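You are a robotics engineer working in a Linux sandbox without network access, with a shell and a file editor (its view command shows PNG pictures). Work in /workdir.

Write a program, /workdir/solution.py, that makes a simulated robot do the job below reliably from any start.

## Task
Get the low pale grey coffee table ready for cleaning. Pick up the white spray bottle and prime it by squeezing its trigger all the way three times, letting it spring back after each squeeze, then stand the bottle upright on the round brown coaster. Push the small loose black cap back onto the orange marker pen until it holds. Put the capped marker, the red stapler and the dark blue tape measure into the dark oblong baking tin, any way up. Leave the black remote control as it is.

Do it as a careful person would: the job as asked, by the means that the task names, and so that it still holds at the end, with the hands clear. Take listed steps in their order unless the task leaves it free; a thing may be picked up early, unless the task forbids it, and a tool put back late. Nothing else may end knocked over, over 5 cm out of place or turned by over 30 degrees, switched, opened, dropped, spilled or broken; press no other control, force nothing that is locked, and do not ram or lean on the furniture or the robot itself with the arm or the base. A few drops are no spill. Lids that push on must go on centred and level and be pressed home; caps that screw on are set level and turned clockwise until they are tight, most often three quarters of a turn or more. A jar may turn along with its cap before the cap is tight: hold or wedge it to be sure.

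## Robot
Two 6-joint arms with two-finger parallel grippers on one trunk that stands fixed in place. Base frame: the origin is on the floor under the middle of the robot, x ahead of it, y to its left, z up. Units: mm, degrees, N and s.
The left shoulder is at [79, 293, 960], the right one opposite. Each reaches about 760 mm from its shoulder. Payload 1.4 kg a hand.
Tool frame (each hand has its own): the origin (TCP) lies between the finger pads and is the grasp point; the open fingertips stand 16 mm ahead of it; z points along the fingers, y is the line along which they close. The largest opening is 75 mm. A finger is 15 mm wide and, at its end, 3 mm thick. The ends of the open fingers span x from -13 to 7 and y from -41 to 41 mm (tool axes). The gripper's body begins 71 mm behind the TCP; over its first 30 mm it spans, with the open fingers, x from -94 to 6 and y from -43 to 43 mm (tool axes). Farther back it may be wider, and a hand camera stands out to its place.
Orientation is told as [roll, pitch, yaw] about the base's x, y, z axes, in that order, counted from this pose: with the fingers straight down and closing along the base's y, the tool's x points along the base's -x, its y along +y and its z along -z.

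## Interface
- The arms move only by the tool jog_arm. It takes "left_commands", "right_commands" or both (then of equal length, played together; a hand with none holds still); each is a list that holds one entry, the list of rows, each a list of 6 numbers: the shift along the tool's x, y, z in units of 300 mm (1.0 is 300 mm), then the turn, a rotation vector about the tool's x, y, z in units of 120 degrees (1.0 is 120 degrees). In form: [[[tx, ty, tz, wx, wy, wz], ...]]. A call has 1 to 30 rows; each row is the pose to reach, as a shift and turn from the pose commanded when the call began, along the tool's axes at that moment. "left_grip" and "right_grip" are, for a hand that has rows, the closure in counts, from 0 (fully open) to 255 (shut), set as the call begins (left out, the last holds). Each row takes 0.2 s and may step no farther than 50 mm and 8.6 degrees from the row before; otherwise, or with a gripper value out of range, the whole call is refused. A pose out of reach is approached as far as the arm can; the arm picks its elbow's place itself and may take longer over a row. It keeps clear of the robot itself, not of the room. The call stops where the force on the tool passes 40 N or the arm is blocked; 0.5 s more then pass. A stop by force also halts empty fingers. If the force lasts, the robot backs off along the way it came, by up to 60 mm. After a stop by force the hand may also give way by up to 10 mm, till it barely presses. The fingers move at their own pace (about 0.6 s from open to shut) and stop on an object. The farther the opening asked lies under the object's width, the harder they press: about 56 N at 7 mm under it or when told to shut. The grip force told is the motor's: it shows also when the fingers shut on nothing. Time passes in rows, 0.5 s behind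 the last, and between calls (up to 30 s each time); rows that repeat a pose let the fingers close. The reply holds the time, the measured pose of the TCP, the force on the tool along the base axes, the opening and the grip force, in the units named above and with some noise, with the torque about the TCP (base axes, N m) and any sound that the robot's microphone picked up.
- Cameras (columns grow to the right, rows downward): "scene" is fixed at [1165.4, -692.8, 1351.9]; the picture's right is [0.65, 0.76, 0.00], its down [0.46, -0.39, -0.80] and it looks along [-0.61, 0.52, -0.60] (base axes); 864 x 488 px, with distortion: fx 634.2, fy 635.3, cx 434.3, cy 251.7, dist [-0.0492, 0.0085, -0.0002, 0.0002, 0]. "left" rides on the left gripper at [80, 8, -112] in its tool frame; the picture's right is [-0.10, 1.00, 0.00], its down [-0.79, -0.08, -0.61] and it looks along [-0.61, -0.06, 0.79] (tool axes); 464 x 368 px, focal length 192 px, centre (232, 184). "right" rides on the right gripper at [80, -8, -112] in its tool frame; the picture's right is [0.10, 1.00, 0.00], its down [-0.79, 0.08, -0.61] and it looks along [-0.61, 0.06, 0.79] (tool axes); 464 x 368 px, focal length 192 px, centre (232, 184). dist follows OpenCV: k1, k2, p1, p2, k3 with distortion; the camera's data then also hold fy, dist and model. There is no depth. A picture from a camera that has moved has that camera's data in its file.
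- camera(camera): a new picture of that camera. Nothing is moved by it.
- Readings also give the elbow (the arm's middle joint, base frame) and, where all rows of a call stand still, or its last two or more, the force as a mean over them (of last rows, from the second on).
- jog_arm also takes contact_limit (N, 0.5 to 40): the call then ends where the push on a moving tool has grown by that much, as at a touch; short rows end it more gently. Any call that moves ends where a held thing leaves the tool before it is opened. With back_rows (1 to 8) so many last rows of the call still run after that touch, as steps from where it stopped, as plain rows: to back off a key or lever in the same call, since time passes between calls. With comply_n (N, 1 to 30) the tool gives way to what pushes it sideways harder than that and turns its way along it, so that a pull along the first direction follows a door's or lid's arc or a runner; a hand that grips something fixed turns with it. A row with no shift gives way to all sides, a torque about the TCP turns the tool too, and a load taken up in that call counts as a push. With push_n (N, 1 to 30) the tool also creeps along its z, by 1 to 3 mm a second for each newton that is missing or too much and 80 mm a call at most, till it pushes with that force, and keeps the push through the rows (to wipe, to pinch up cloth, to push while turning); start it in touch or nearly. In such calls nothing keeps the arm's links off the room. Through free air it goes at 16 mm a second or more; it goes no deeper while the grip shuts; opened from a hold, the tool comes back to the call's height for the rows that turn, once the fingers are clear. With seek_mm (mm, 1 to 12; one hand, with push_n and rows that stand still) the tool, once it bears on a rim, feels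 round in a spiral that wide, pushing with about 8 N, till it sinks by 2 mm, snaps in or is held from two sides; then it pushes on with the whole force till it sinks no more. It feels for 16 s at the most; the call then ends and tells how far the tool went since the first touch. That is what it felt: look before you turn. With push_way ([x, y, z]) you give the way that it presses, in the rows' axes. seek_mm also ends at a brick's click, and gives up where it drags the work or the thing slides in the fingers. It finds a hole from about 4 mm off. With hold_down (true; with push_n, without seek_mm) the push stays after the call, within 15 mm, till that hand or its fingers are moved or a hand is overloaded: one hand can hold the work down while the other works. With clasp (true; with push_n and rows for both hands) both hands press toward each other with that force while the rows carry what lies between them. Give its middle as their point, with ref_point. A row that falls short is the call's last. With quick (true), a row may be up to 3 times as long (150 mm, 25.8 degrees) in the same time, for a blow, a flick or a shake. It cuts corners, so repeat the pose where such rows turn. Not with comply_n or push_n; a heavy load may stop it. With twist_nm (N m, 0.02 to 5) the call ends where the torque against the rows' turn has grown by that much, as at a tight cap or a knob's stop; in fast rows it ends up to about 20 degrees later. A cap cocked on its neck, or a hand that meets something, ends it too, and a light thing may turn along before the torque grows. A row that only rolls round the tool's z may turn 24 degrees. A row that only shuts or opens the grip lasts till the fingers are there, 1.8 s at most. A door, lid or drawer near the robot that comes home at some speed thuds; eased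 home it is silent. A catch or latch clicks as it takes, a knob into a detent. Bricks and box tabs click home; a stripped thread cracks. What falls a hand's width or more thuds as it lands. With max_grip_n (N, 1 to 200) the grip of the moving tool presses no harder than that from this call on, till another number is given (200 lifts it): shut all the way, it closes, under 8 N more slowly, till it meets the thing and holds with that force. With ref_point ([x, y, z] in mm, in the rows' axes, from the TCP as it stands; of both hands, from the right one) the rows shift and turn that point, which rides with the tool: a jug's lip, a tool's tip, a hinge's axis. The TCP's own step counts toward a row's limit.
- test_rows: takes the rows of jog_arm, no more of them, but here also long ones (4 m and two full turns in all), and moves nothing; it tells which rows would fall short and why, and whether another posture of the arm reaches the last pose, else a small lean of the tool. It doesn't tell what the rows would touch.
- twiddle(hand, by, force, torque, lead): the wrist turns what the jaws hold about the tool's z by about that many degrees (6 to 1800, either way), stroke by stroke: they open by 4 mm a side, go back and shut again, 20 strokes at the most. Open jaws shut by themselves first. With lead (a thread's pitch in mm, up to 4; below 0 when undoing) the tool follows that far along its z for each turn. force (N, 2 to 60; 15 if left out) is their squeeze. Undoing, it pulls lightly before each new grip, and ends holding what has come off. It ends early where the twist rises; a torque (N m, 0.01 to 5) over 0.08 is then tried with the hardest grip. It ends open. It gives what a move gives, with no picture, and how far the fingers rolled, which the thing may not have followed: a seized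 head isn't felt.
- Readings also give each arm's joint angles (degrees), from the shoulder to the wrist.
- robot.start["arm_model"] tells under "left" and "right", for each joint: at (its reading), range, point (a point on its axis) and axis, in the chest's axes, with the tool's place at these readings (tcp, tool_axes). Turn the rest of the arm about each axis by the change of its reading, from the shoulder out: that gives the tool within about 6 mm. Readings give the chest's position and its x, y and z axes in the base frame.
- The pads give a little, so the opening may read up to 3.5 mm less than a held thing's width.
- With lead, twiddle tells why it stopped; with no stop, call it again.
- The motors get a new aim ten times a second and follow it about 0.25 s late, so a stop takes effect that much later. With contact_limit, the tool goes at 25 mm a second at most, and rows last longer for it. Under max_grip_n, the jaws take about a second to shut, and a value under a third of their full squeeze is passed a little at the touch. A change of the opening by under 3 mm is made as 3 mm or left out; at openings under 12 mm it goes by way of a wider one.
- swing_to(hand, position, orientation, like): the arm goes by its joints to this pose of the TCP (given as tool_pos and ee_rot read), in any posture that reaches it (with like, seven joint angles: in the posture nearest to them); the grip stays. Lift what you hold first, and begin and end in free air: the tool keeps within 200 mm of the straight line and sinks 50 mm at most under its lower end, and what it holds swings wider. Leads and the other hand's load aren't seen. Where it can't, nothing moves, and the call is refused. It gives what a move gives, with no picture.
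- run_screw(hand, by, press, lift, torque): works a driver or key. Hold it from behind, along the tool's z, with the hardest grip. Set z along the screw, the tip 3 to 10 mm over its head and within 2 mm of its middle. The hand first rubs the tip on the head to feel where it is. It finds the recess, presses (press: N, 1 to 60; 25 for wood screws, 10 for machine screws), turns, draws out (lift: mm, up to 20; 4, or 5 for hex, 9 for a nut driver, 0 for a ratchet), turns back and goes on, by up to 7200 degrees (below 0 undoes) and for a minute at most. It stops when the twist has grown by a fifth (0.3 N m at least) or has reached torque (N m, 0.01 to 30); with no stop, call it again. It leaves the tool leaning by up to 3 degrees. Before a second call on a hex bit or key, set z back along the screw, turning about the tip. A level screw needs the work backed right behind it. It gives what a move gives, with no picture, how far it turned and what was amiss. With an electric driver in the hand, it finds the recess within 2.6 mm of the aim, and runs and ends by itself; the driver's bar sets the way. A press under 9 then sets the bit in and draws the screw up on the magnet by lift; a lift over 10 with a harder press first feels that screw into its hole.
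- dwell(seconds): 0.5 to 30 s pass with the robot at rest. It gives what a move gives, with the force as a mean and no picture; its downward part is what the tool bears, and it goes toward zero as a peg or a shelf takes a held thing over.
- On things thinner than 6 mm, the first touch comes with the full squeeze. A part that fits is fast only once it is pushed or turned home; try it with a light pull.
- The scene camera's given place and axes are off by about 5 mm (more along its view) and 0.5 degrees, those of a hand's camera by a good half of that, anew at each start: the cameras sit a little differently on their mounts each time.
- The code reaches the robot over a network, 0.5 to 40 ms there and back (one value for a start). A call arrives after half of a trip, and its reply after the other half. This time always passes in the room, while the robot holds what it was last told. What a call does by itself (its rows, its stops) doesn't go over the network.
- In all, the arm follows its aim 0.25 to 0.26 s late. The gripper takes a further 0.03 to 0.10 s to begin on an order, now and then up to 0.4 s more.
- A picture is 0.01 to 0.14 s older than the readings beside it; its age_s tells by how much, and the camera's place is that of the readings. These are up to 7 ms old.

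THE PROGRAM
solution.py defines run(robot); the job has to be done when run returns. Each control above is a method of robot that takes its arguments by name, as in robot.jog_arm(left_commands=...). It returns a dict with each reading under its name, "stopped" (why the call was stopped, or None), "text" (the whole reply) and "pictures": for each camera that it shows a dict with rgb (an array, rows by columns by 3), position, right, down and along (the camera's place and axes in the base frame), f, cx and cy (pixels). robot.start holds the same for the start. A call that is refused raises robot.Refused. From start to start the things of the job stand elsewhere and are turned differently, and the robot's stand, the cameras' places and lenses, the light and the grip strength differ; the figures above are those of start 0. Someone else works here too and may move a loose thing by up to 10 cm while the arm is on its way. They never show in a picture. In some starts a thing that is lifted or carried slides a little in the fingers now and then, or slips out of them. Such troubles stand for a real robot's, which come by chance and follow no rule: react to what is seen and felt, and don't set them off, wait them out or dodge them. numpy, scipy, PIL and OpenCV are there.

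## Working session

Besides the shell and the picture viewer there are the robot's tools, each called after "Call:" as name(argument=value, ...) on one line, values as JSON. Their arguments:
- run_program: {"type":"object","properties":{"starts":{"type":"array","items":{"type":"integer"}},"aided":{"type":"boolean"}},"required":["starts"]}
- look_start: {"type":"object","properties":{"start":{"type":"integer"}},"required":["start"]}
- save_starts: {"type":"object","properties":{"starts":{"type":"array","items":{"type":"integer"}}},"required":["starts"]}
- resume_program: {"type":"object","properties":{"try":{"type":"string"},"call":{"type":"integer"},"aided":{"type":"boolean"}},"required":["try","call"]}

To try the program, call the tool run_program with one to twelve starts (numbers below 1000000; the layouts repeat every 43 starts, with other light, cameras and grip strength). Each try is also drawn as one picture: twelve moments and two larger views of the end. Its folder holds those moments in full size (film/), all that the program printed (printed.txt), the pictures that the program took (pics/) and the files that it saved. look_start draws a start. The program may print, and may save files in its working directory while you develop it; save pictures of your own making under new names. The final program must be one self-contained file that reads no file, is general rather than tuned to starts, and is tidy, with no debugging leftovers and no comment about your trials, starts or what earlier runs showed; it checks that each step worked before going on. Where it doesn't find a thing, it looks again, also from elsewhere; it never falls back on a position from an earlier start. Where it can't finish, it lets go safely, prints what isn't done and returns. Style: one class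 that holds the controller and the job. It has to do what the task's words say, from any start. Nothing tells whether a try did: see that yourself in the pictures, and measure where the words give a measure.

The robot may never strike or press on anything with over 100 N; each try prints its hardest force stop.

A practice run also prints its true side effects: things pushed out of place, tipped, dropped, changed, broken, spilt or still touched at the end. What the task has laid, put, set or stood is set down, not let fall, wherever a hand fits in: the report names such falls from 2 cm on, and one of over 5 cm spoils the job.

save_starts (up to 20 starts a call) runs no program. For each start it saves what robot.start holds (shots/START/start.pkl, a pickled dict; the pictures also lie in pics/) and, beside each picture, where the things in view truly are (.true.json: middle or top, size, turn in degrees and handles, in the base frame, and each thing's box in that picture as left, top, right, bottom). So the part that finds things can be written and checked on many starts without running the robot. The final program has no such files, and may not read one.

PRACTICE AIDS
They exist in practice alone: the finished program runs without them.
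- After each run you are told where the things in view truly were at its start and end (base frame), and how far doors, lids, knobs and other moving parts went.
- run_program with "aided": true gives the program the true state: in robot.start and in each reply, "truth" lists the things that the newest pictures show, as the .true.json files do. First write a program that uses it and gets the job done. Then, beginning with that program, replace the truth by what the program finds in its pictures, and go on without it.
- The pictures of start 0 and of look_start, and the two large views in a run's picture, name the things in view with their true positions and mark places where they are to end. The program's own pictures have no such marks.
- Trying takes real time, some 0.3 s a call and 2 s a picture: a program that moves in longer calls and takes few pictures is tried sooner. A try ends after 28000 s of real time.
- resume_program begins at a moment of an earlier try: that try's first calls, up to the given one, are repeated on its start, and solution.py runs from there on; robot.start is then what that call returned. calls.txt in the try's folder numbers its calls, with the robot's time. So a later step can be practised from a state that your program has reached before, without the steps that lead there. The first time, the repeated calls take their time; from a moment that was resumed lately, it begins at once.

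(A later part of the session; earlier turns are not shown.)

```bash
cd /workdir; wc -l src/*; cat src/a_* src/b_* src/c_*
```

```text
  111 src/a_geometry.py
   76 src/b_arm.py
  161 src/c_shapes.py
   83 src/cc_grips.py
  269 src/d_vision.py
  228 src/e_belief.py
  397 src/f_motion.py
  201 src/g_handling.py
   82 src/h_bottle.py
  152 src/i_cap.py
   43 src/j_tin.py
   70 src/k_job.py
 1873 total
import functools
import heapq
import itertools
from collections import namedtuple
from types import SimpleNamespace

import cv2
import numpy as np
from scipy.ndimage import maximum_filter
from scipy.spatial import ConvexHull
from scipy.spatial.transform import Rotation

# Lengths are in mm, angles in degrees. A pose is a 4 x 4 matrix; a twist is a
# small motion in a pose's own axes: rotation vector first, then shift.

X, Y, Z = np.eye(3)
RAD = np.pi / 180


def unit(v):
    return v / np.linalg.norm(v, axis=-1, keepdims=True)


def skew(v):
    return np.array([[0, -v[2], v[1]], [v[2], 0, -v[0]], [-v[1], v[0], 0.0]])


def shift(x=0.0, y=0.0, z=0.0):
    pose = np.eye(4)
    pose[:3, 3] = x, y, z
    return pose


def turn(axis, angle):
    """The pose turned about a unit axis, by one angle or by each of many."""
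    k, angle = np.zeros((4, 4)), np.asarray(angle)[..., None, None] * RAD
    k[:3, :3] = skew(axis)
    return np.eye(4) + np.sin(angle) * k + (1 - np.cos(angle)) * (k @ k)


def spun(pose, angle):
    """A pose turned on the spot about the vertical."""
    return shift(*pose[:3, 3]) @ turn(Z, angle) @ shift(*-pose[:3, 3]) @ pose


def from_twist(twist):
    angle = np.linalg.norm(twist[:3])
    return shift(*twist[3:]) @ turn(np.array(twist[:3]) / (angle or 1), angle)


def to_twist(pose):
    return np.r_[Rotation.from_matrix(pose[:3, :3]).as_rotvec() / RAD, pose[:3, 3]]


def inverse(pose):
    back = np.eye(4)
    back[:3, :3] = pose[:3, :3].T
    back[:3, 3] = -pose[:3, 3] @ pose[:3, :3]
    return back


def carry(pose, points):
    return np.asarray(points) @ pose[:3, :3].T + pose[:3, 3]


def apart(a, b):
    """The distance and the angle between two poses."""
    cosine = (np.sum(a[:3, :3] * b[:3, :3]) - 1) / 2
    return np.linalg.norm(a[:3, 3] - b[:3, 3]), np.arccos(np.clip(cosine, -1, 1)) / RAD


def between(a, b, step):
    """The poses on the straight way from a to b, a step (mm) or less apart, a left out."""
    twist = to_twist(inverse(a) @ b)
    count = int(max(np.linalg.norm(twist[3:]), 5.5 * np.linalg.norm(twist[:3])) / step) + 1
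    return [a @ from_twist(twist * (i + 1) / count) for i in range(count)]


def paced(poses, pace):
    """A path of poses cut into steps of the given length, shorter at both ends."""
    run = np.cumsum([0] + [max(distance, 5.5 * angle) + 1e-6
                           for distance, angle in map(apart, poses, poses[1:])])
    speeds = np.arange(np.ceil(run[-1] / pace) + 1)
    speeds = np.minimum(np.minimum(speeds, speeds[::-1]) + 0.5, 1)
    marks = np.interp(speeds.cumsum() * run[-1] / speeds.sum(), run, np.arange(len(run)))
    firsts = np.minimum(marks.astype(int), len(poses) - 2)
    return [poses[i] @ from_twist(to_twist(inverse(poses[i]) @ poses[i + 1]) * (mark - i))
            for i, mark in zip(firsts, marks)]


def lever(frame, body):
    """Maps a twist of a frame to the twist of a body that rides on it."""
    seen = inverse(body) @ frame
    matrix = np.zeros((6, 6))
    matrix[:3, :3] = matrix[3:, 3:] = seen[:3, :3]
    matrix[3:, :3] = skew(seen[:3, 3]) @ seen[:3, :3] * RAD
    return matrix


def heading(v):
    return np.arctan2(v[1], v[0]) / RAD


def wrap(angle):
    return (angle + 180) % 360 - 180


def ramp(value, zero, one):
    return np.clip((value - zero) / (one - zero), 0, 1)


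# The arms. Joints: base yaw, shoulder, elbow and wrist pitch, wrist yaw, roll.

SIDE = {"left": 1, "right": -1}
OTHER = {"left": "right", "right": "left"}
LINKS = [((0, 0, 0), 2), ((20, 0, 0), 1), ((0, 0, 264), 1),
         ((-60, 0, 245), 1), ((0, 0, 74), 0), ((0, 0, 0), 2)]
WRIST_TO_TCP = np.array([44, 0, 166.3])
LOWEST = np.array([-110, -84, 16, -85, -83, -115])
HIGHEST = np.array([110, 118, 165, 85, 83, 115])
FRICTION = np.array([0.15, 0.75, 0.28, 0.2, 0.28, 0.22])
STIFFNESS = np.array([80, 80, 80, 10, 10, 10]) * 1000 * RAD  # N mm a degree
MOST_SAG = np.array([1, 4, 4, 12, 8, 3])
FINGERS_DOWN = turn(Y, 180)


def arm_base(hand):
    return np.array([60, 300 * SIDE[hand], 960.0])


def link_poses(hand, joints):
    """The poses of the six links, and last of the tool, for one or many postures."""
    poses = [shift(*arm_base(hand))]
    for (offset, axis), angle in zip(LINKS, joints.T):
        poses.append(poses[-1] @ shift(*offset) @ turn((X, Y, Z)[axis], angle))
    return poses[1:] + [poses[-1] @ shift(*WRIST_TO_TCP)]


def tool_at(hand, joints):
    return link_poses(hand, joints)[-1]


def joints_for(hand, tool):
    """The elbow-up joint angles for one or many tool poses; NaN where it is too far."""
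    x, y, z = (tool[..., :3, 3] - tool[..., :3, :3] @ WRIST_TO_TCP - arm_base(hand)).T
    yaw = np.arctan2(y, x)
    ahead = np.cos(yaw) * tool[..., 0, :3].T + np.sin(yaw) * tool[..., 1, :3].T
    aside = np.cos(yaw) * tool[..., 1, :3].T - np.sin(yaw) * tool[..., 0, :3].T
    pitch = np.arctan2(ahead[2], tool[..., 2, 2])
    out, up = np.hypot(x, y) - 20 - 74 * np.sin(pitch), z - 74 * np.cos(pitch)
    upper, fore = 264, np.hypot(60, 245)
    cosine = (out**2 + up**2 - upper**2 - fore**2) / (2 * upper * fore)
    bend = np.arccos(np.where(abs(cosine) > 1, np.nan, cosine))
    shoulder = np.arctan2(out, up) - np.arctan2(fore * np.sin(bend), upper + fore * cosine)
    elbow = bend + np.arctan2(60, 245)
    return wrap(np.array([yaw, shoulder, elbow, pitch - shoulder - elbow,
                          np.arcsin(np.clip(-aside[2], -1, 1)),
                          np.arctan2(aside[0], aside[1])]).T / RAD)


def yielding(links, point, force):
    """How many degrees the soft joints give under a force at a point."""
    return np.array([np.sum(np.cross(point - link[..., :3, 3], force) * link[..., :3, axis], axis=-1)
                     for link, (_, axis) in zip(links, LINKS)]).T / STIFFNESS


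def aimed(point, yaw, tilt, roll=0):
    """A tool pose whose fingers are raised by a tilt from straight down toward a yaw."""
    return shift(*point) @ turn(Z, yaw) @ turn(Y, 180 - tilt) @ turn(Z, roll)


def parked(hand):
    """The joints of an arm that waits, high up and out at its side."""
    return np.array([30 * SIDE[hand], 20, 115, 25, 0, 0])


def travel(a, b):
    """Roughly how far the hand goes between two sets of joint angles."""
    return np.linalg.norm((a - b) * [7, 8, 6, 4, 3, 1.5])


def strain(joints):
    """How awkward postures are: 0 while no joint is near its end, infinite at an end."""
    spare = np.minimum(joints - LOWEST, HIGHEST - joints)
    return np.where(spare > 2, ramp(spare, 20, 0) ** 2, np.inf).sum(axis=-1)


# Shapes are lists of convex parts. A standing thing has its origin under its
# middle; the pen and the cap have theirs in the middle, with z toward the tip.

Part = namedtuple("Part", "colour points planes centre radius")


def solid(colour, *point_sets):
    points = np.vstack(point_sets)
    hull = ConvexHull(points)
    centre = (points.min(axis=0) + points.max(axis=0)) / 2
    return Part(colour, points[hull.vertices], np.unique(hull.equations.round(3), axis=0),
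                centre, np.linalg.norm(points - centre, axis=1).max())


def ring(z, long, wide=None, corner=None, x=0):
    """A level circle, or a rectangle with round corners, by its half sizes."""
    wide = wide or long
    corner = corner or wide
    angles = np.arange(7.5, 360, 15) * RAD
    cos, sin = np.cos(angles), np.sin(angles)
    return np.c_[x + np.sign(cos) * (long - corner) + corner * cos,
                 np.sign(sin) * (wide - corner) + corner * sin, z + 0 * cos]


def slab(half, *profile):
    """A profile in the x-z plane, drawn out to both sides."""
    return np.array([(x, y, z) for x, z in profile for y in (-half, half)], float)


def box(xs, ys, zs):
    return np.array(list(itertools.product(xs, ys, zs)), float)


def placed(pose, shape):
    """A shape carried to a pose."""
    back = inverse(pose)
    return [Part(part.colour, carry(pose, part.points), part.planes @ back,
                 carry(pose, part.centre), part.radius) for part in shape]


def gap(these, those, most=60.0):
    """A lower bound of the distance between two shapes, negative where they overlap."""
    if not those:
        return most
    rough = np.linalg.norm(np.array([a.centre for a in these])[:, None]
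                           - [b.centre for b in those], axis=2)
    rough -= np.add.outer([a.radius for a in these], [b.radius for b in those])
    for i, j in zip(*np.nonzero(rough < most)):
        a, b = these[i], those[j]
        here = ((a.points @ b.planes[:, :3].T).min(axis=0) + b.planes[:, 3]).max()
        if here < most:
            there = ((b.points @ a.planes[:, :3].T).min(axis=0) + a.planes[:, 3]).max()
            most = min(most, max(here, there, rough[i, j]))
    return most


TABLE = 452
SHAPES = {
    "tin": [solid("dark", ring(0, 104.6, 44.7, 6), ring(67.5, 119.1, 58.6, 12)),
            solid("dark", ring(67.5, 125, 65.2, 17.6), ring(69.5, 125, 65.2, 17.6))],
    "coaster": [solid("brown", ring(0, 48), ring(6, 48))],
    "bottle": [
        solid("teal", ring(208.7, 16.1, x=2), ring(226, 16.1, x=2)),
        solid("teal", ring(226, 10.3, x=2), ring(239, 10.3, x=2)),
        solid("teal", box((-55.5, -44.1), (-7.4, 7.4), (252.3, 266.9))),
        solid("teal", slab(6.4, (-37.7, 247), (-30.5, 245), (-44.1, 220.9), (-38.2, 220.9))),
        solid("teal", slab(6.4, (-44.1, 220.9), (-38.2, 220.9), (-41.4, 201.3), (-37.1, 201.3))),
        solid(None, slab(12.5, (-43, 249), (-43, 270), (24, 268), (34, 260), (38, 246),
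                         (16, 238), (-10, 240))),
        solid(None, slab(12.5, (16, 238), (38, 246), (42, 232), (37, 226))),
        solid(None, ring(178, 13, x=2), ring(207, 13, x=2)),
        solid(None, ring(0, 54, 29, x=2), ring(100, 54, 29, x=2), ring(130, 41, 25, x=2),
              ring(178, 14, x=2))],
    "stapler": [
        solid("dark", ring(0, 74.3, 18.5, 11.9), ring(6.6, 74.3, 18.5, 11.9)),
        solid("red", slab(15.7, (-70.6, 46.1), (-70.2, 51), (69.4, 27.2), (69.5, 36.4)),
              slab(17.8, (-39.4, 44.2), (-39.2, 52.8), (21.1, 35.8), (19.7, 46.2)),
              slab(11.1, (-66.1, 56.4), (-30, 59), (10, 55.3), (45.4, 47.4), (65.1, 39.2))),
        solid(None, box((36, 66), (-14, 14), (8, 28))),
        solid(None, slab(9, (-70, 32), (-70, 45), (36, 20), (36, 32)))],
    "pen": [solid("orange", ring(-61.9, 6.8), ring(41.6, 6.8)),
            solid("orange", ring(41.6, 4.85), ring(53.1, 4.85)),
            solid(None, ring(53.1, 1.8), ring(62, 1.5))],
    "tape": [solid("dark", slab(15, (-27.3, 0.6), (-35.7, 9.6), (-36.1, 32.3), (-31.1, 50.3),
                                (-18.1, 62.4), (0, 67.2), (16.6, 63.6), (28.3, 53),
                                (33.9, 30.6), (35.5, 1.3)))],
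    "remote": [solid("dark", ring(1, 22.5, 85, 5), ring(17, 22.5, 85, 5))],
    "cap": [solid("dark", ring(-15.5, 7), ring(15.5, 7))],
}
MOUTH = 43.5  # where the cap's mouth sits on the pen
SHAPES["marker"] = [SHAPES["pen"][0], *placed(shift(z=MOUTH + 15.5), SHAPES["cap"])]
TIN_WALLS = ([solid(None, side * box((-105, 105), (43, 45), (0,)),
                    side * box((-125, 125), (57.5, 65.2), (69.5,)))
              for side in ([1, 1, 1], [1, -1, 1])]
             + [solid(None, side * box((103, 105), (-45, 45), (0,)),
                      side * box((118, 125), (-65, 65), (69.5,)))
                for side in ([1, 1, 1], [-1, 1, 1])])
# The tin's foot fades into its shadow, so only the edge of its mouth is fitted.
EDGES = {"tin": [solid("dark", ring(69, 119, 59, 12), ring(69.5, 119, 59, 12))]}
WEIGHTS = {"bottle": 8, "stapler": 2.4, "tape": 2.2}  # N
SYMMETRY = {"tin": 180, "remote": 180, "coaster": 5}
MAIN_PART = {"stapler": 1}
ROUGHNESS = {"tin": 1.2, "tape": 1.0, "stapler": 0.8, "remote": 0.7, "pen": 0.25, "cap": 0.25,
             "marker": 0.25}

# The ways a thing can rest on the table, the usual one first.

UPRIGHT = shift(z=TABLE)
RESTS = {name: [UPRIGHT] for name in SHAPES}
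RESTS["pen"] = RESTS["marker"] = [shift(z=TABLE + 6.8) @ turn(Y, 90)]
RESTS["cap"] = [shift(z=TABLE + 15.5), shift(z=TABLE + 7) @ turn(Y, 90)]
for _name, _half in (("bottle", 29), ("stapler", 18), ("tape", 16)):
    RESTS[_name] += [shift(z=TABLE + _half) @ turn(X, angle) for angle in (90, -90)]


def way_of_resting(name, pose):
    return int(np.argmax([rest[2, :3] @ pose[2, :3] for rest in RESTS[name]]))


def settled(name, pose):
    """The resting pose nearest to a pose."""
    if name == "cap" and pose[2, 2] < -0.7:
        pose = pose @ turn(X, 180)
    if name in ("pen", "cap", "marker") and abs(pose[2, 2]) < 0.7:
        pose = pose @ turn(Z, heading(-pose[2, :2]))
    rest = RESTS[name][way_of_resting(name, pose)]
    spin = pose[:3, :3] @ rest[:3, :3].T
    yaw = heading([spin[0, 0] + spin[1, 1], spin[1, 0] - spin[0, 1]])
    return shift(*pose[:2, 3]) @ turn(Z, yaw) @ rest


# The robot: parts in the axes of the link that carries them; 6 is the tool.

TRUNK = [solid(None, box((-90, 150), (-440, 440), (830, 915))),
         solid(None, box((-90, 90), (-90, 90), (0, 830)))]
ARM = {1: [solid(None, box((-42, 42), (-50, 50), (30, 305)))],
       2: [solid(None, box((-95, 0), (-42, 42), (0, 60)), box((-92, -28), (-38, 38), (275,)))],
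       3: [solid(None, box((-90, 32), (-36, 36), (20, 106)))],
       6: [solid(None, ring(-190, 31, x=-44), ring(-101, 31, x=-44)),
           solid(None, box((-94, 6), (-43, 43), (-101, -63))),
           solid(None, box((-14, 80), (-14, 14), (-130, -116))),
           solid(None, slab(22, (72, -117), (88, -104), (107, -127), (92, -141)))]}
FINGER_LEVELS = [(16, -7, 7, 3), (-10, -25, 7.5, 7), (-38, -46, 8, 15.5), (-53, -72, 8, 21),
                 (-71, -94, 8, 24)]
FINGER_RINGS = [box((back, front), (0, thick), (z,)) for z, back, front, thick in FINGER_LEVELS]
FINGER = [solid("dark", *FINGER_RINGS[:2]), solid(None, *FINGER_RINGS[1:3]),
          solid(None, *FINGER_RINGS[2:])]
MIRROR = np.diag([1.0, -1, 1, 1])


def fingers(opening):
    return (placed(shift(y=opening / 2), FINGER)
            + placed(shift(y=-opening / 2) @ MIRROR, FINGER))


def arm_shape(links, opening):
    """The parts of an arm: those behind the wrist first, the fingers last."""
    return ([part for link, parts in ARM.items() for part in placed(links[link], parts)]
            + placed(links[6], fingers(opening)))
```

```bash
cd /workdir; cat src/cc_* src/d_* src/e_*
```

```text
# A grip has a tool's pose in a thing's axes, as it holds and as it comes in. If
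# it comes in askew, the closing fingers turn the thing. For each way that a thing
# rests: where the pads go (x, y, height), the hand's headings, the width, a cost.

Grip = namedtuple("Grip", "pose entry width opening cost")
ALONG, ROUND = (0, 180), range(0, 360, 15)
PADS = {
    ("bottle", 0): [((x, 0, 254 - x / 7), ALONG, 25, abs(x) / 30) for x in (-14, 0, 14)]
    + [((2, 0, 190), ROUND[::2], 26, 2)],
    ("stapler", 0): [((x, 0, 44 - x / 7), ALONG, 35.5, abs(x) / 40) for x in (-25, 0, 25)],
    ("tape", 0): [((x, 0, z), ALONG, 31, abs(x) / 25 + (z - 44) / 15)
                  for x, z in ((0, 44), (-14, 44), (14, 44), (0, 55))],
    ("pen", 0): [((x, 0, 7), ALONG, 13.6, abs(x) / 100) for x in (-46, -35, -10, 20)],
    ("marker", 0): [((x, 0, 7), ALONG, 13.6, abs(x) / 100) for x in (-40, -20, 0, 20)],
    ("cap", 0): [((0, 0, 25), ROUND, 14, 0)],
    ("cap", 1): [((0, 0, 7), ALONG, 14, 0)],
}
# A stapler on its side is taken at the hinge, where the fingers can't work it.
for _rest, _side in ((1, -1), (2, 1)):
    PADS["bottle", _rest] = [((2, 190 * _side, 29), (90, 270), 26, 0)]
    PADS["stapler", _rest] = [((57, 22 * _side, 20), ALONG, 44, 0)]
    PADS["tape", _rest] = [((0, 33.6 * _side, height), ALONG, 66.5, 0) for height in (20, 28)]
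YAWS = turn(Z, range(0, 360, 10))
TILTS = (-30, -20, -10, 0, 10, 20, 30, 40, 48, 56, 62, 68)
# The ways to come in: how far askew, the spare opening, how far the fingers stay short.
ENTRIES = [(0, 28, 0), (0, 18, 0), (0, 11, 0), (0, 24, 9)]
ASKEW = {"bottle": (18,), "stapler": (15, 30, 45), "tape": (15,), "pen": (20,), "marker": (20,)}


def lowest(shape):
    return min(part.points[:, 2].min() for part in shape)


def hand_shape(pose, opening):
    return placed(pose, ARM[6] + fingers(opening))


@functools.cache
def grips(name, rest):
    """The grips on a thing that rests in a given way."""
    resting, found = RESTS[name][rest], []
    thing = placed(resting, SHAPES[name])
    entries = ENTRIES + [(side * angle, 18 + angle, 0) for angle in ASKEW.get(name, ())
                         for side in (1, -1) if rest == 0]
    for (x, y, height), yaws, width, cost in PADS.get((name, rest), []):
        for yaw, tilt, (askew, spare, short) in itertools.product(yaws, TILTS, entries):
            pose = aimed((x, y, TABLE + height), yaw, tilt) @ shift(z=-short)
            pose[2, 3] += max(0, TABLE + 1.5 - lowest(placed(pose, FINGER)))
            entry, opening = spun(pose, askew), min(width + spare, 75)
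            hands = [hand_shape(entry @ shift(z=-back), opening) for back in (0, 25)]
            hands.append(hand_shape(pose, width + 8))
            if (lowest(hands[0][:4]) > TABLE + 6 and (height > 20 or not short)
                    and all(gap(hand, thing, 2) > 1.5 for hand in hands)):
                found.append(Grip(inverse(resting) @ pose, inverse(resting) @ entry, width, opening,
                                  cost + (tilt / 60) ** 2 + max(0, 28 - spare) / 14
                                  + abs(askew) / 10 + short / 4))
    return found


# The hand that works the trigger comes from either side, with its camera up.

PINCHES = [aimed((-13, 0, 208), yaw, tilt, 180) @ shift(z=-4) for yaw in (90, -90) for tilt in (75, 88)]
SQUEEZED = 50

# Where the things go in the tin (x, y, yaw), so that all three have room.

SLOTS = {"marker": (-24, -24, 0), "stapler": (-24, 13, 0), "tape": (78, 0, 90)}


@functools.cache
def berths(name, corner):
    """The costs and poses of a thing in the tin's axes, for one mirror image of the slots."""
    x, y, yaw = SLOTS[name]
    found = []
    for rest, flip, lean, dip, nudge in itertools.product(
            RESTS[name], (0, 180), (0, 10, -10, 20, -20), (0, 7, -7), (0, 7, -7)):
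        pose = turn(Z, yaw + flip) @ turn(X, lean) @ turn(Y, dip) @ rest
        points = np.vstack([part.points for part in placed(pose, SHAPES[name])])
        low, high = points.min(axis=0), points.max(axis=0)
        place = np.multiply((x, y + nudge), corner) - (low + high)[:2] / 2
        found.append((abs(lean) / 15 + abs(dip) / 7 + abs(nudge) / 20, shift(*place, 2 - low[2]) @ pose))
    return tuple(map(np.array, zip(*found)))

# Pictures: the outlines of the shapes are laid on colour maps and fitted to edges.

COLOURS = ["red", "orange", "teal", "blue", "brown", "dark"]
Outline = namedtuple("Outline", "points pixels normals colours depths share")
Fit = namedtuple("Fit", "twist weight pull quality shown surprise")


def make_view(camera, picture):
    """A picture freed from distortion, with one map for each colour."""
    focal = np.array([picture["f"], picture.get("fy", picture["f"])])
    centre = np.array([picture["cx"], picture["cy"]]) - 0.5
    rgb = picture["rgb"].astype(np.float32)
    if "dist" in picture:
        lens = np.array([[focal[0], 0, centre[0]], [0, focal[1], centre[1]], [0, 0, 1]])
        rgb = cv2.undistort(rgb, lens, np.array(picture["dist"], float))
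    rgb = cv2.GaussianBlur(rgb, (0, 0), 0.6)
    light = rgb.mean(axis=2)
    logs = np.log(rgb + 8)
    warm, yellow = logs[..., 0] - logs[..., 1], logs[..., 1] - logs[..., 2]
    pale = (abs(warm - 0.06) < 0.15) & (abs(yellow) < 0.12) & (light > 95) & (light < 240)
    if pale.sum() > 500:
        warm, yellow = warm - np.median(warm[pale]), yellow - np.median(yellow[pale])
    hue = yellow / np.maximum(warm, 0.05)
    dim = -np.log(light + 12) / 0.7
    maps = [ramp(warm, 0.12, 0.4) * ramp(hue, 0.3, 0.15),
            ramp(warm, 0.15, 0.42) * ramp(hue, 0.15, 0.3),
            ramp(-warm, 0.2, 0.5) * ramp(-yellow, 0.35, 0.2),
            ramp(-yellow, 0.12, 0.35),
            ramp(warm + yellow, 0.02, 0.2) * ramp(warm, 0.5, 0.35) * 0.6 + 0.6 * dim,
            dim]
    plain = ramp(np.hypot(warm, yellow), 0.2, 0.1) * ramp(light, 60, 90)
    given = shift(*picture["position"])
    given[:3, :3] = Rotation.from_matrix(
        np.c_[picture["right"], picture["down"], picture["along"]]).as_matrix()
    return SimpleNamespace(camera=camera, given=given, focal=focal, centre=centre, rgb=rgb,
                           maps=np.array(maps, np.float32), pale=plain,
                           size=np.array(light.shape[::-1]))


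def project(view, points):
    """The pixels of points given in the camera's axes."""
    return points[..., :2] / np.maximum(points[..., 2:], 1) * view.focal + view.centre


def sample(image, pixels):
    grid = pixels.astype(np.float32)
    return cv2.remap(image, grid[..., 0], grid[..., 1], cv2.INTER_LINEAR,
                     borderMode=cv2.BORDER_REPLICATE)


def ray_span(part, eye, points, margin):
    """Where the rays from the eye (0) through the points (1) enter and leave a widened part."""
    start = part.planes[:, :3] @ eye + part.planes[:, 3] - margin
    rate = (points - eye) @ part.planes[:, :3].T
    cross = -start / np.where(rate == 0, 1e-9, rate)
    return (np.where(rate < 0, cross, -np.inf).max(axis=1),
            np.where(rate >= 0, cross, np.inf).min(axis=1))


def outline(view, shape, seen, count=90):
    """Samples along the visible outlines of a shape's coloured parts."""
    eye, rims = inverse(seen)[:3, 3], []
    for part in shape:
        points = carry(seen, part.points)
        if part.colour in COLOURS and points[:, 2].min() > 25:
            pixels = project(view, points)
            corners = cv2.convexHull(pixels.astype(np.float32), returnPoints=False)[:, 0]
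            corners = np.r_[corners, corners[0]]
            sides = np.diff(pixels[corners], axis=0)
            rims.append((part, corners, sides, np.r_[0, np.linalg.norm(sides, axis=1).cumsum()]))
    step = max(1.5, sum(run[-1] for *_, run in rims) / count)
    found = [(np.zeros((0, 3)), np.zeros((0, 2)), np.zeros(0, int), np.zeros(0))]
    for part, corners, sides, run in rims:
        along = np.arange(step / 2, run[-1], step)
        points = np.array([np.interp(along, run, c) for c in part.points[corners].T]).T
        normals = unit(sides[np.searchsorted(run, along) - 1] @ [[0, -1], [1, 0]])
        free = np.ones(len(along), bool)
        for other in shape:
            if other is not part:
                enter, leave = ray_span(other, eye, points, 0.4 if other.colour else 1.5)
                free &= (enter > leave) | ((enter > 1) & (other.colour != part.colour))
        rim = project(view, carry(seen, part.points[corners])).astype(np.float32)
        depth = np.clip(0.7 * cv2.contourArea(rim) / run[-1], 1.5, 7)
        found.append((points[free], normals[free],
                      np.full(free.sum(), COLOURS.index(part.colour)), np.full(free.sum(), depth)))
    points, normals, colours, depths = map(np.concatenate, zip(*found))
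    share = len(points) * step / max(sum(run[-1] for *_, run in rims), 1)
    return Outline(points, project(view, carry(seen, points)), normals, colours, depths, share)


def look_up(view, maps, layers, pixels):
    x, y = np.moveaxis(np.clip(np.rint(pixels), 0, view.size - 1).astype(int), -1, 0)
    return maps[layers, y, x]


def best_shift(view, rim, clear, radius, most=13):
    """The shift in the picture at which an outline has most contrast, and that contrast."""
    steps = np.linspace(-radius, radius, 2 * int(min(radius / rim.depths.min(), most) + 1) + 1)
    shifts = np.stack(np.meshgrid(steps, steps), axis=-1).reshape(-1, 1, 2)
    pixels, across = rim.pixels + shifts, rim.normals * rim.depths[:, None]
    contrast = (look_up(view, view.maps, rim.colours, pixels - across)
                - look_up(view, view.maps, rim.colours, pixels + across))
    usable = look_up(view, clear[None], 0, pixels)
    scores = np.where(usable, np.clip(contrast, -0.3, 0.8), 0.15).mean(axis=1)
    scores -= 0.03 * np.linalg.norm(shifts[:, 0], axis=1) / radius
    return shifts[scores.argmax(), 0], scores.max()


def find_edges(view, rim, reach):
    """How far outside each sample its edge lies, and how plain that edge is."""
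    steps = np.arange(-reach - 2, reach + 2.1, 0.5)
    lines = rim.pixels[:, None] + steps[:, None] * rim.normals[:, None]
    rgb = sample(view.rgb, lines)
    sharp = np.linalg.norm(rgb[:, 2:] - rgb[:, :-2], axis=2)
    before, here, after = sharp[:, 2:-4], sharp[:, 3:-3], sharp[:, 4:-2]
    colour = np.zeros(lines.shape[:2])
    for layer in np.unique(rim.colours):
        colour[rim.colours == layer] = sample(view.maps[layer], lines[rim.colours == layer])
    plain = ramp(colour[:, :-8] - colour[:, 8:], 0.05, 0.35) * ramp(here, 3, 14)
    steps = steps[4:-4]
    score = plain * np.sqrt(here) * (here >= before) * (here >= after)
    best = np.arange(len(score)), (score / (1 + (steps / reach) ** 2)).argmax(axis=1)
    bend = np.minimum(before[best] - 2 * here[best] + after[best], -1e-6)
    fine = np.clip(0.25 * (before[best] - after[best]) / bend, -0.25, 0.25)
    return steps[best[1]] + fine, plain[best] * (score[best] > 0)


def pixel_rates(view, rim, seen):
    """How fast each sample moves outward with each part of the thing's twist."""
    points = carry(seen, rim.points)
    flat = rim.normals * view.focal / points[:, 2:]
    rates = np.c_[flat, -(flat * points[:, :2]).sum(axis=1) / points[:, 2]] @ seen[:3, :3]
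    return np.c_[np.cross(rim.points, rates) * RAD, rates]


def fit_shape(view, shape, expected, spread, clear, name=None):
    """Fits a shape to a picture, from a pose with the given covariance.

    The picture's own evidence on the twist is returned as an information
    matrix (weight) and vector (pull). None if too little of the thing shows,
    or if it is too small for how roughly its place is known.
    """
    rim = outline(view, shape, expected)
    if len(rim.points) < 12:
        return None
    rates = pixel_rates(view, rim, expected)
    radius = 2 + 2.5 * np.sqrt((rates @ spread * rates).sum(axis=1).max())
    if radius > 14 * rim.depths.max():
        return None
    moved = rim.normals @ best_shift(view, rim, clear, radius)[0]
    twist = spread @ np.linalg.solve(np.eye(6) + rates.T @ rates @ spread / 50, rates.T @ moved / 50)
    shape, roughness = EDGES.get(name, shape), ROUGHNESS.get(name, 0.4)
    slop = np.diag(np.r_[[0.3] * 3, [roughness] * 3] ** 2)
    for reach in np.maximum(rim.depths.max() * np.array([1.6, 1.2, 0.8, 0.5, 0]), 2).round():
        seen = expected @ from_twist(twist)
        rim = outline(view, shape, seen)
        usable = look_up(view, clear[None], 0, rim.pixels)
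        if usable.sum() < 8:
            return None
        shown = usable.mean() * min(rim.share / 0.38, 1) ** 2
        rim = Outline(*(field[usable] for field in rim[:-1]), rim.share)
        offsets, plain = find_edges(view, rim, reach)
        rates = np.c_[pixel_rates(view, rim, seen), np.ones(len(plain))]
        wanted, misses = offsets + rates[:, :6] @ twist, offsets
        scale = 0.5 + roughness * view.focal[0] / seen[2, 3]
        for scale in (max(reach / 2, scale), scale, scale):
            weights = plain / (1 + (misses / scale) ** 2) ** 2 / scale**2
            both = rates.T * weights @ np.c_[rates, wanted]
            # The seventh unknown is how much blur widens the whole outline.
            both = both[:6] - np.outer(both[:6, 6], both[6]) / (both[6, 6] + 1 / 0.25**2)
            both = np.linalg.solve(np.eye(6) + both[:, :6] @ slop, both)
            weight, pull = both[:, :6], both[:, 7]
            loose = np.linalg.solve(np.eye(6) + weight @ spread, pull)
            twist = spread @ loose
            misses = wanted - rates[:, :6] @ (twist + slop @ loose)
    quality = np.mean(plain * (abs(misses) < 1.3 * scale))
    return Fit(twist, weight, pull, quality, shown, loose @ twist)


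def clear_of(view, covers):
    """The pixels outside the parts (in the camera's axes), each widened by its margin."""
    hidden = np.ones(view.size[::-1], np.uint8)
    hidden[3:-3, 3:-3] = 0
    for part, margin in covers:
        front, behind = part.points[part.points[:, 2] > 15], part.points[part.points[:, 2] <= 15]
        if len(front):
            share = (front[:, None, 2:] - 15) / (front[:, None, 2:] - behind[:, 2:])
            cuts = (front[:, None] + share * (behind - front[:, None])).reshape(-1, 3)
            hull = cv2.convexHull(np.rint(project(view, np.vstack([front, cuts]))).astype(np.int32))
            width = 2 * (1.5 + margin * view.focal[0] / max(part.centre[2], 100))
            cv2.fillConvexPoly(hidden, hull, 1)
            cv2.polylines(hidden, [hull], True, 1, int(width))
    return hidden == 0


def blobs(view, eye, part, clear, near, within):
    """The likeliest places (x, y) of a part: blobs of its colour and size, at its height."""
    cell = 4
    grid = np.stack(np.meshgrid(np.arange(100, 840, cell), np.arange(-720, 720, cell),
                                [part.centre[2]]), axis=-1)[:, :, 0]
    seen = carry(inverse(eye), grid)
    pixels = np.clip(project(view, seen), -10, 2000)
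    usable = sample(clear.astype(np.float32), pixels) * (seen[..., 2] > 40).astype(np.float32)
    colour = sample(view.maps[COLOURS.index(part.colour)], pixels)
    pale = sample(view.pale, pixels)
    colour = np.tanh(1.3 * (colour - np.sum(colour * pale * usable) / (np.sum(pale * usable) + 1)))
    size = 0.25 * np.sqrt(np.ptp(part.points[:, :2], axis=0).prod()) / cell
    inner = (cv2.GaussianBlur(colour * usable, (0, 0), size)
             / np.maximum(cv2.GaussianBlur(usable, (0, 0), size), 1e-4))
    inner[(usable < 0.5) | (np.linalg.norm(grid[..., :2] - near, axis=2) > within)] = -np.inf
    peaks = np.argwhere((inner == maximum_filter(inner, int(3 * size) + 5)) & (inner > -np.inf))
    round_it = np.rint(peaks[:, None] + ring(0, 1.15 * part.radius / cell + 1)[:, :2]).astype(int)
    round_it = tuple(np.moveaxis(np.clip(round_it, 0, np.array(inner.shape) - 1), -1, 0))
    share = usable[round_it] / (usable[round_it].sum(axis=1, keepdims=True) + 4)
    scores = (np.clip(inner[tuple(peaks.T)][:, None] - colour[round_it], -0.5, 1) * share).sum(axis=1)
    if part.centre[2] < TABLE + 100:
        scores *= ramp((pale[round_it] * share).sum(axis=1), 0.15, 0.6)
    return [grid[(*peaks[i],)][:2] for i in np.argsort(-scores) if scores[i] > 0.04]


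def on_table(pose, slide, spin):
    """The covariance of a thing that may slide and spin on the table."""
    rates = lever(shift(*pose[:3, 3]), pose)
    return rates * np.array([0.2, 0.2, spin, slide, slide, 0.3]) ** 2 @ rates.T


def likeness(view, name, expected, fit, clear):
    """How much (0 to 1) a fitted outline looks like a thing."""
    rim = outline(view, SHAPES[name], expected @ from_twist(fit.twist))
    if not len(rim.points):
        return 0
    return 0.5 * fit.quality + 0.65 * best_shift(view, rim, clear, 0.3)[1]


def shows_blue(view, rim):
    middle = rim.pixels.mean(axis=0)
    inside = middle + np.multiply.outer(np.arange(0, 1, 0.1), rim.pixels - middle)
    return (look_up(view, view.maps, COLOURS.index("blue"), inside) > 0.4).mean() > 0.015


def search(view, eye, name, rests, clear, near, within):
    """How well (0 to 1) and where a thing that rests in one of the given ways fits a picture."""
    shape, back, guesses = SHAPES[name], inverse(eye), []
    for rest in rests:
        main = placed(rest, [shape[MAIN_PART.get(name, 0)]])[0]
        stands_round = name in ("cap", "coaster") and abs(rest[2, 2]) > 0.9
        for place in blobs(view, eye, main, clear, near, within)[:16 if stands_round else 3]:
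            for yaw in range(0, 1 if stands_round else 360, 15):
                pose = shift(*place) @ turn(Z, yaw) @ shift(*-main.centre[:2]) @ rest
                rim = outline(view, shape, back @ pose, 40)
                if len(rim.points) >= 12:
                    rates = pixel_rates(view, rim, back @ pose)
                    radius = 2 + 0.3 * np.ptp(rim.pixels, axis=0).max() / (1 + (name == "bottle"))
                    moved, contrast = best_shift(view, rim, clear, radius, 5)
                    spread = on_table(pose, 100, 0.1)
                    twist = spread @ np.linalg.solve(np.eye(6) + rates.T @ rates @ spread,
                                                     rates.T @ rim.normals @ moved)
                    guesses.append((contrast, pose @ from_twist(twist)))
    found = [(0, None)]
    for _, pose in sorted(guesses, key=lambda guess: -guess[0])[:8]:
        spread = on_table(pose, 6, 8) + np.diag([1, 1, 1, 4, 4, 4])
        fit = fit_shape(view, shape, back @ pose, spread, clear, name)
        if fit and fit.shown > 0.5:
            score, pose = likeness(view, name, back @ pose, fit, clear), pose @ from_twist(fit.twist)
            if score and (name != "tape" or shows_blue(view, outline(view, shape, back @ pose))):
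                found.append((score, settled(name, pose)))
    return max(found, key=lambda entry: entry[0])


PLAIN_THINGS = ("bottle", "stapler", "pen", "coaster", "tin")
FAINT_THINGS = ("tape", "remote", "cap")
SURE_ENOUGH = {"cap": 0.82, "tin": 0.68}
SURVEY = [(330, 350, 0, 0, 0), (440, 280, -10, 12, 0), (400, 150, -50, 8, -40),
          (310, 130, -30, -5, 30)]
CHEST = shift(z=960)
MIDDLE = np.array([360, 0])
STAND_OFF, RELEASE = 75, 14
ATTEMPTS = 8
MOST_PUSH = 30  # N
SLIDING = np.array([1, 5, 1.5, 3, 0.4, 3])
SLACK = 0.25
DOUBTS = {"trunk": [0.5, 1.2, 2.2, 10, 10, 6], ("scene", "mount"): [0.5, 0.5, 0.5, 5, 5, 9]}
for _hand in SIDE:
    DOUBTS[_hand, "offset"] = [2.5] * 6
    DOUBTS[_hand, "slack"] = [SLACK] * 6
    DOUBTS[_hand, "mount"] = [0.25, 0.25, 0.25, 3, 3, 5]


def tool_reading(reply, hand):
    pose = shift(*reply[hand + "_tool_pos"])
    pose[:3, :3] = Rotation.from_euler("xyz", reply[hand + "_ee_rot"], degrees=True).as_matrix()
    return pose @ FINGERS_DOWN


def joint_reading(reply, hand):
    angles, sign = reply[hand + "_joint angles"], -SIDE[hand]
    return np.array([sign * angles[0], angles[1], angles[3], angles[4],
                     sign * (angles[5] - 90), sign * angles[6]])


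def cheapest(options, judge, most, enough=12):
    """The cheapest of the options (cost, details), once a judge has added to their costs.

    The judge sees so many at the most, and none after enough of them passed.
    With none to be judged they count as they are. The cost is infinite if none will do.
    """
    options = sorted(options, key=lambda option: option[0])
    best = options[0] if options and not most else (np.inf, None, None)
    for cost, *details in options[:most]:
        if cost + 0.05 >= best[0] or not enough:
            break
        cost += judge(*details)
        enough -= cost < np.inf
        best = min(best, (cost, *details), key=lambda option: option[0])
    return best


class Job:
    """The controller of the two arms, and the job that it does with them."""

    def __init__(self, robot):
        self.robot = robot
        self.reply = robot.start
        self.slot = {key: slice(6 * i, 6 * i + 6) for i, key in enumerate([*DOUBTS, *SHAPES])}
        self.prior = np.diag(np.r_[np.ravel(list(DOUBTS.values())), np.zeros(6 * len(SHAPES))] ** 2)
        self.error, self.spread = np.zeros(len(self.prior)), self.prior.copy()
        self.things, self.packed, self.field = {}, {}, None
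        self.squeezes, self.corner, self.troubles = 0, None, []
        self.random = np.random.default_rng(0)
        self.mounts = {}
        for camera, picture in robot.start["pictures"].items():
            carrier = tool_reading(robot.start, camera) if camera in SIDE else np.eye(4)
            self.mounts[camera] = inverse(carrier) @ make_view(camera, picture).given
        self.arms = {hand: SimpleNamespace(
            command=tool_reading(robot.start, hand), adrift=True, way=np.zeros(6),
            sag=np.zeros(6), held=None, width=0) for hand in SIDE}

    # Where everything is. One Kalman filter holds the errors of the robot's
    # readings and the places of the things, on the table or in a hand.

    def joints(self, hand):
        return joint_reading(self.reply, hand)

    def opening(self, hand):
        return self.reply[hand + "_width"]

    def trunk(self):
        return CHEST @ from_twist(self.error[self.slot["trunk"]]) @ inverse(CHEST)

    def bias(self, hand):
        return self.error[self.slot[hand, "offset"]] + self.error[self.slot[hand, "slack"]]

    def links(self, hand, joints=None):
        """Where the links and the tool truly are at given joint readings."""
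        joints = self.joints(hand) if joints is None else joints
        return self.trunk() @ np.array(link_poses(hand, joints + self.bias(hand)))

    def tool(self, hand):
        """The true pose of a hand; for anything else, the frame of the room."""
        return self.links(hand)[6] if hand in SIDE else np.eye(4)

    def eye(self, camera):
        twist = self.error[self.slot[camera, "mount"]]
        return self.tool(camera) @ self.mounts[camera] @ from_twist(twist)

    def pose(self, name):
        return self.tool(self.things[name].holder) @ self.things[name].pose

    def rates(self, hand, body):
        """How a body that rides on a hand moves with each unknown."""
        rates = np.zeros((6, len(self.error)))
        if hand in SIDE:
            joints = np.array([lever(link, body)[:, axis]
                               for link, (_, axis) in zip(self.links(hand), LINKS)]).T
            rates[:, self.slot[hand, "offset"]] = rates[:, self.slot[hand, "slack"]] = joints
            rates[:, self.slot["trunk"]] = lever(CHEST, body)
        return rates

    def note(self, reply):
        """Takes in new readings. The farther an arm went, the less its old slack tells."""
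        for hand in SIDE:
            went = abs(joint_reading(reply, hand) - self.joints(hand)).sum()
            keep, slot = np.exp(-went / 80) * (1 - 0.08 * ramp(went, 0.3, 2)), self.slot[hand, "slack"]
            self.error[slot] *= keep
            self.spread[slot] *= keep
            self.spread[:, slot] *= keep
            self.spread[slot, slot] += (1 - keep**2) * SLACK**2 * np.eye(6)
        self.reply = reply

    def register(self, name, pose, spread, holder=None):
        """Starts afresh with a thing's pose, in the room or in a hand."""
        slot = self.slot[name]
        self.spread[slot] = self.spread[:, slot] = 0
        self.spread[slot, slot] = spread
        handled = holder is not None or (name in self.things and self.things[name].handled)
        self.things[name] = SimpleNamespace(pose=pose, holder=holder, sightings=0, handled=handled,
                                            lost=False)

    def correct(self, rates, weight, pull):
        gain = self.spread @ rates.T @ np.linalg.inv(
            np.eye(len(pull)) + weight @ rates @ self.spread @ rates.T)
        self.error += gain @ pull
        self.spread -= gain @ weight @ rates @ self.spread
        self.spread = (self.spread + self.spread.T) / 2
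        for name, thing in self.things.items():
            thing.pose = thing.pose @ from_twist(self.error[self.slot[name]])
            self.error[self.slot[name]] = 0

    def clear_view(self, view, name):
        """The pixels where nothing else that is known gets in the way of a thing."""
        back, covers = inverse(self.eye(view.camera)), []
        for hand in SIDE:
            parts = arm_shape(back @ self.links(hand), self.opening(hand))
            if hand != view.camera:
                covers += [(part, 10) for part in parts[:-6]] + [(part, 3) for part in parts[-6:]]
            else:
                covers += [(part, 0.7) for part in [parts[4], *parts[-6:]]]
        covers.append((placed(back, TRUNK)[0], 10))
        depth = (back @ self.pose(name))[2, 3] if name in self.things else np.inf
        by_colour = SHAPES[name][MAIN_PART.get(name, 0)].colour not in ("dark", "brown")
        poses = {other: self.pose(other) for other in self.things if other != name}
        poses.update({other: self.pose("tin") @ pose for other, pose in self.packed.items()})
        for other, pose in poses.items():
            for part in placed(back @ pose, SHAPES[other]):
                if part.centre[2] < depth or not (by_colour or other == "pen"):
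                    covers.append((part, 1.5))
        clear = clear_of(view, covers)
        if view.camera in SIDE:
            clear[290:] = False
        return clear

    def match(self, view, name):
        """Fits a known thing to a picture: True if it is there, False if it is
        plainly not, None if the picture doesn't tell."""
        thing, pose, eye = self.things[name], self.pose(name), self.eye(view.camera)
        rates = self.rates(thing.holder, pose) - self.rates(view.camera, pose)
        rates[:, self.slot[name]] += np.eye(6)
        rates[:, self.slot[view.camera, "mount"]] -= lever(eye, pose)
        fit = fit_shape(view, SHAPES[name], inverse(eye) @ pose, rates @ self.spread @ rates.T,
                        self.clear_view(view, name), name)
        LOG('match', view.camera, name, fit and (round(fit.quality,2), round(fit.shown,2), round(fit.surprise,1)))  #DEV
        if not fit or fit.shown < 0.3:
            return None
        if fit.quality > 0.8 - 0.25 * fit.shown and fit.surprise < 20:
            self.correct(rates, fit.weight, fit.pull)
            thing.sightings, thing.lost = thing.sightings + 1, False
            return True
        return False if fit.shown > 0.6 and (fit.quality < 0.45 or fit.surprise > 20) else None

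    def match_fingers(self, view):
        """Learns from a hand's own fingers how its camera sits."""
        eye, tool = self.eye(view.camera), self.tool(view.camera)
        rates = np.zeros((6, len(self.error)))
        rates[:, self.slot[view.camera, "mount"]] = -lever(eye, tool)
        fit = fit_shape(view, fingers(self.opening(view.camera)), inverse(eye) @ tool,
                        rates @ self.spread @ rates.T, clear_of(view, []))
        LOG('match', view.camera, 'fingers', fit and (round(fit.quality,2), round(fit.shown,2), round(fit.surprise,1)))  #DEV
        if fit and fit.quality > 0.85 and fit.surprise < 20:
            self.correct(rates, fit.weight, fit.pull)

    def seek(self, view, name, within):
        """Searches a picture for a thing on the table, round where it last was."""
        known = self.things.get(name)
        rests = RESTS[name] if known and known.handled else RESTS[name][:1]
        near, within = (self.pose(name)[:2, 3], within) if known else (0, np.inf)
        clear = self.clear_view(view, name)
        score, pose = search(view, self.eye(view.camera), name, rests, clear, near, within)
        LOG('seek', view.camera, name, round(score,2), None if pose is None else (pose[:3,3].round(), round(heading(pose[:2,0]+pose[:2,2]))))  #DEV
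        self.score = score  #DEV
        if known and score > 0.5:
            pose = min(pose @ turn(Z, range(0, 360, SYMMETRY.get(name, 360))),
                       key=lambda twin: apart(twin, known.pose)[1])
            known.lost = known.lost and np.max(apart(pose, known.pose)) > 12
        if score < SURE_ENOUGH.get(name, 0.72):
            return False
        self.register(name, pose, on_table(pose, 12, 6))
        self.match(view, name)
        return True

    def study(self, view, within=180):
        """Updates every thing in a picture and returns the names of those seen.

        One that is plainly not at its place is sought within a distance of it.
        """
        verdicts = dict.fromkeys(self.things)
        for _ in range(2):
            for name in SHAPES:
                if name in verdicts and not verdicts[name]:
                    verdicts[name] = self.match(view, name)
            if not any(verdicts.values()):
                break
        for name, verdict in verdicts.items():
            if verdict is False and within and not self.things[name].holder:
                self.things[name].lost = True
                verdicts[name] = self.seek(view, name, within)
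        return {name for name, verdict in verdicts.items() if verdict}
```

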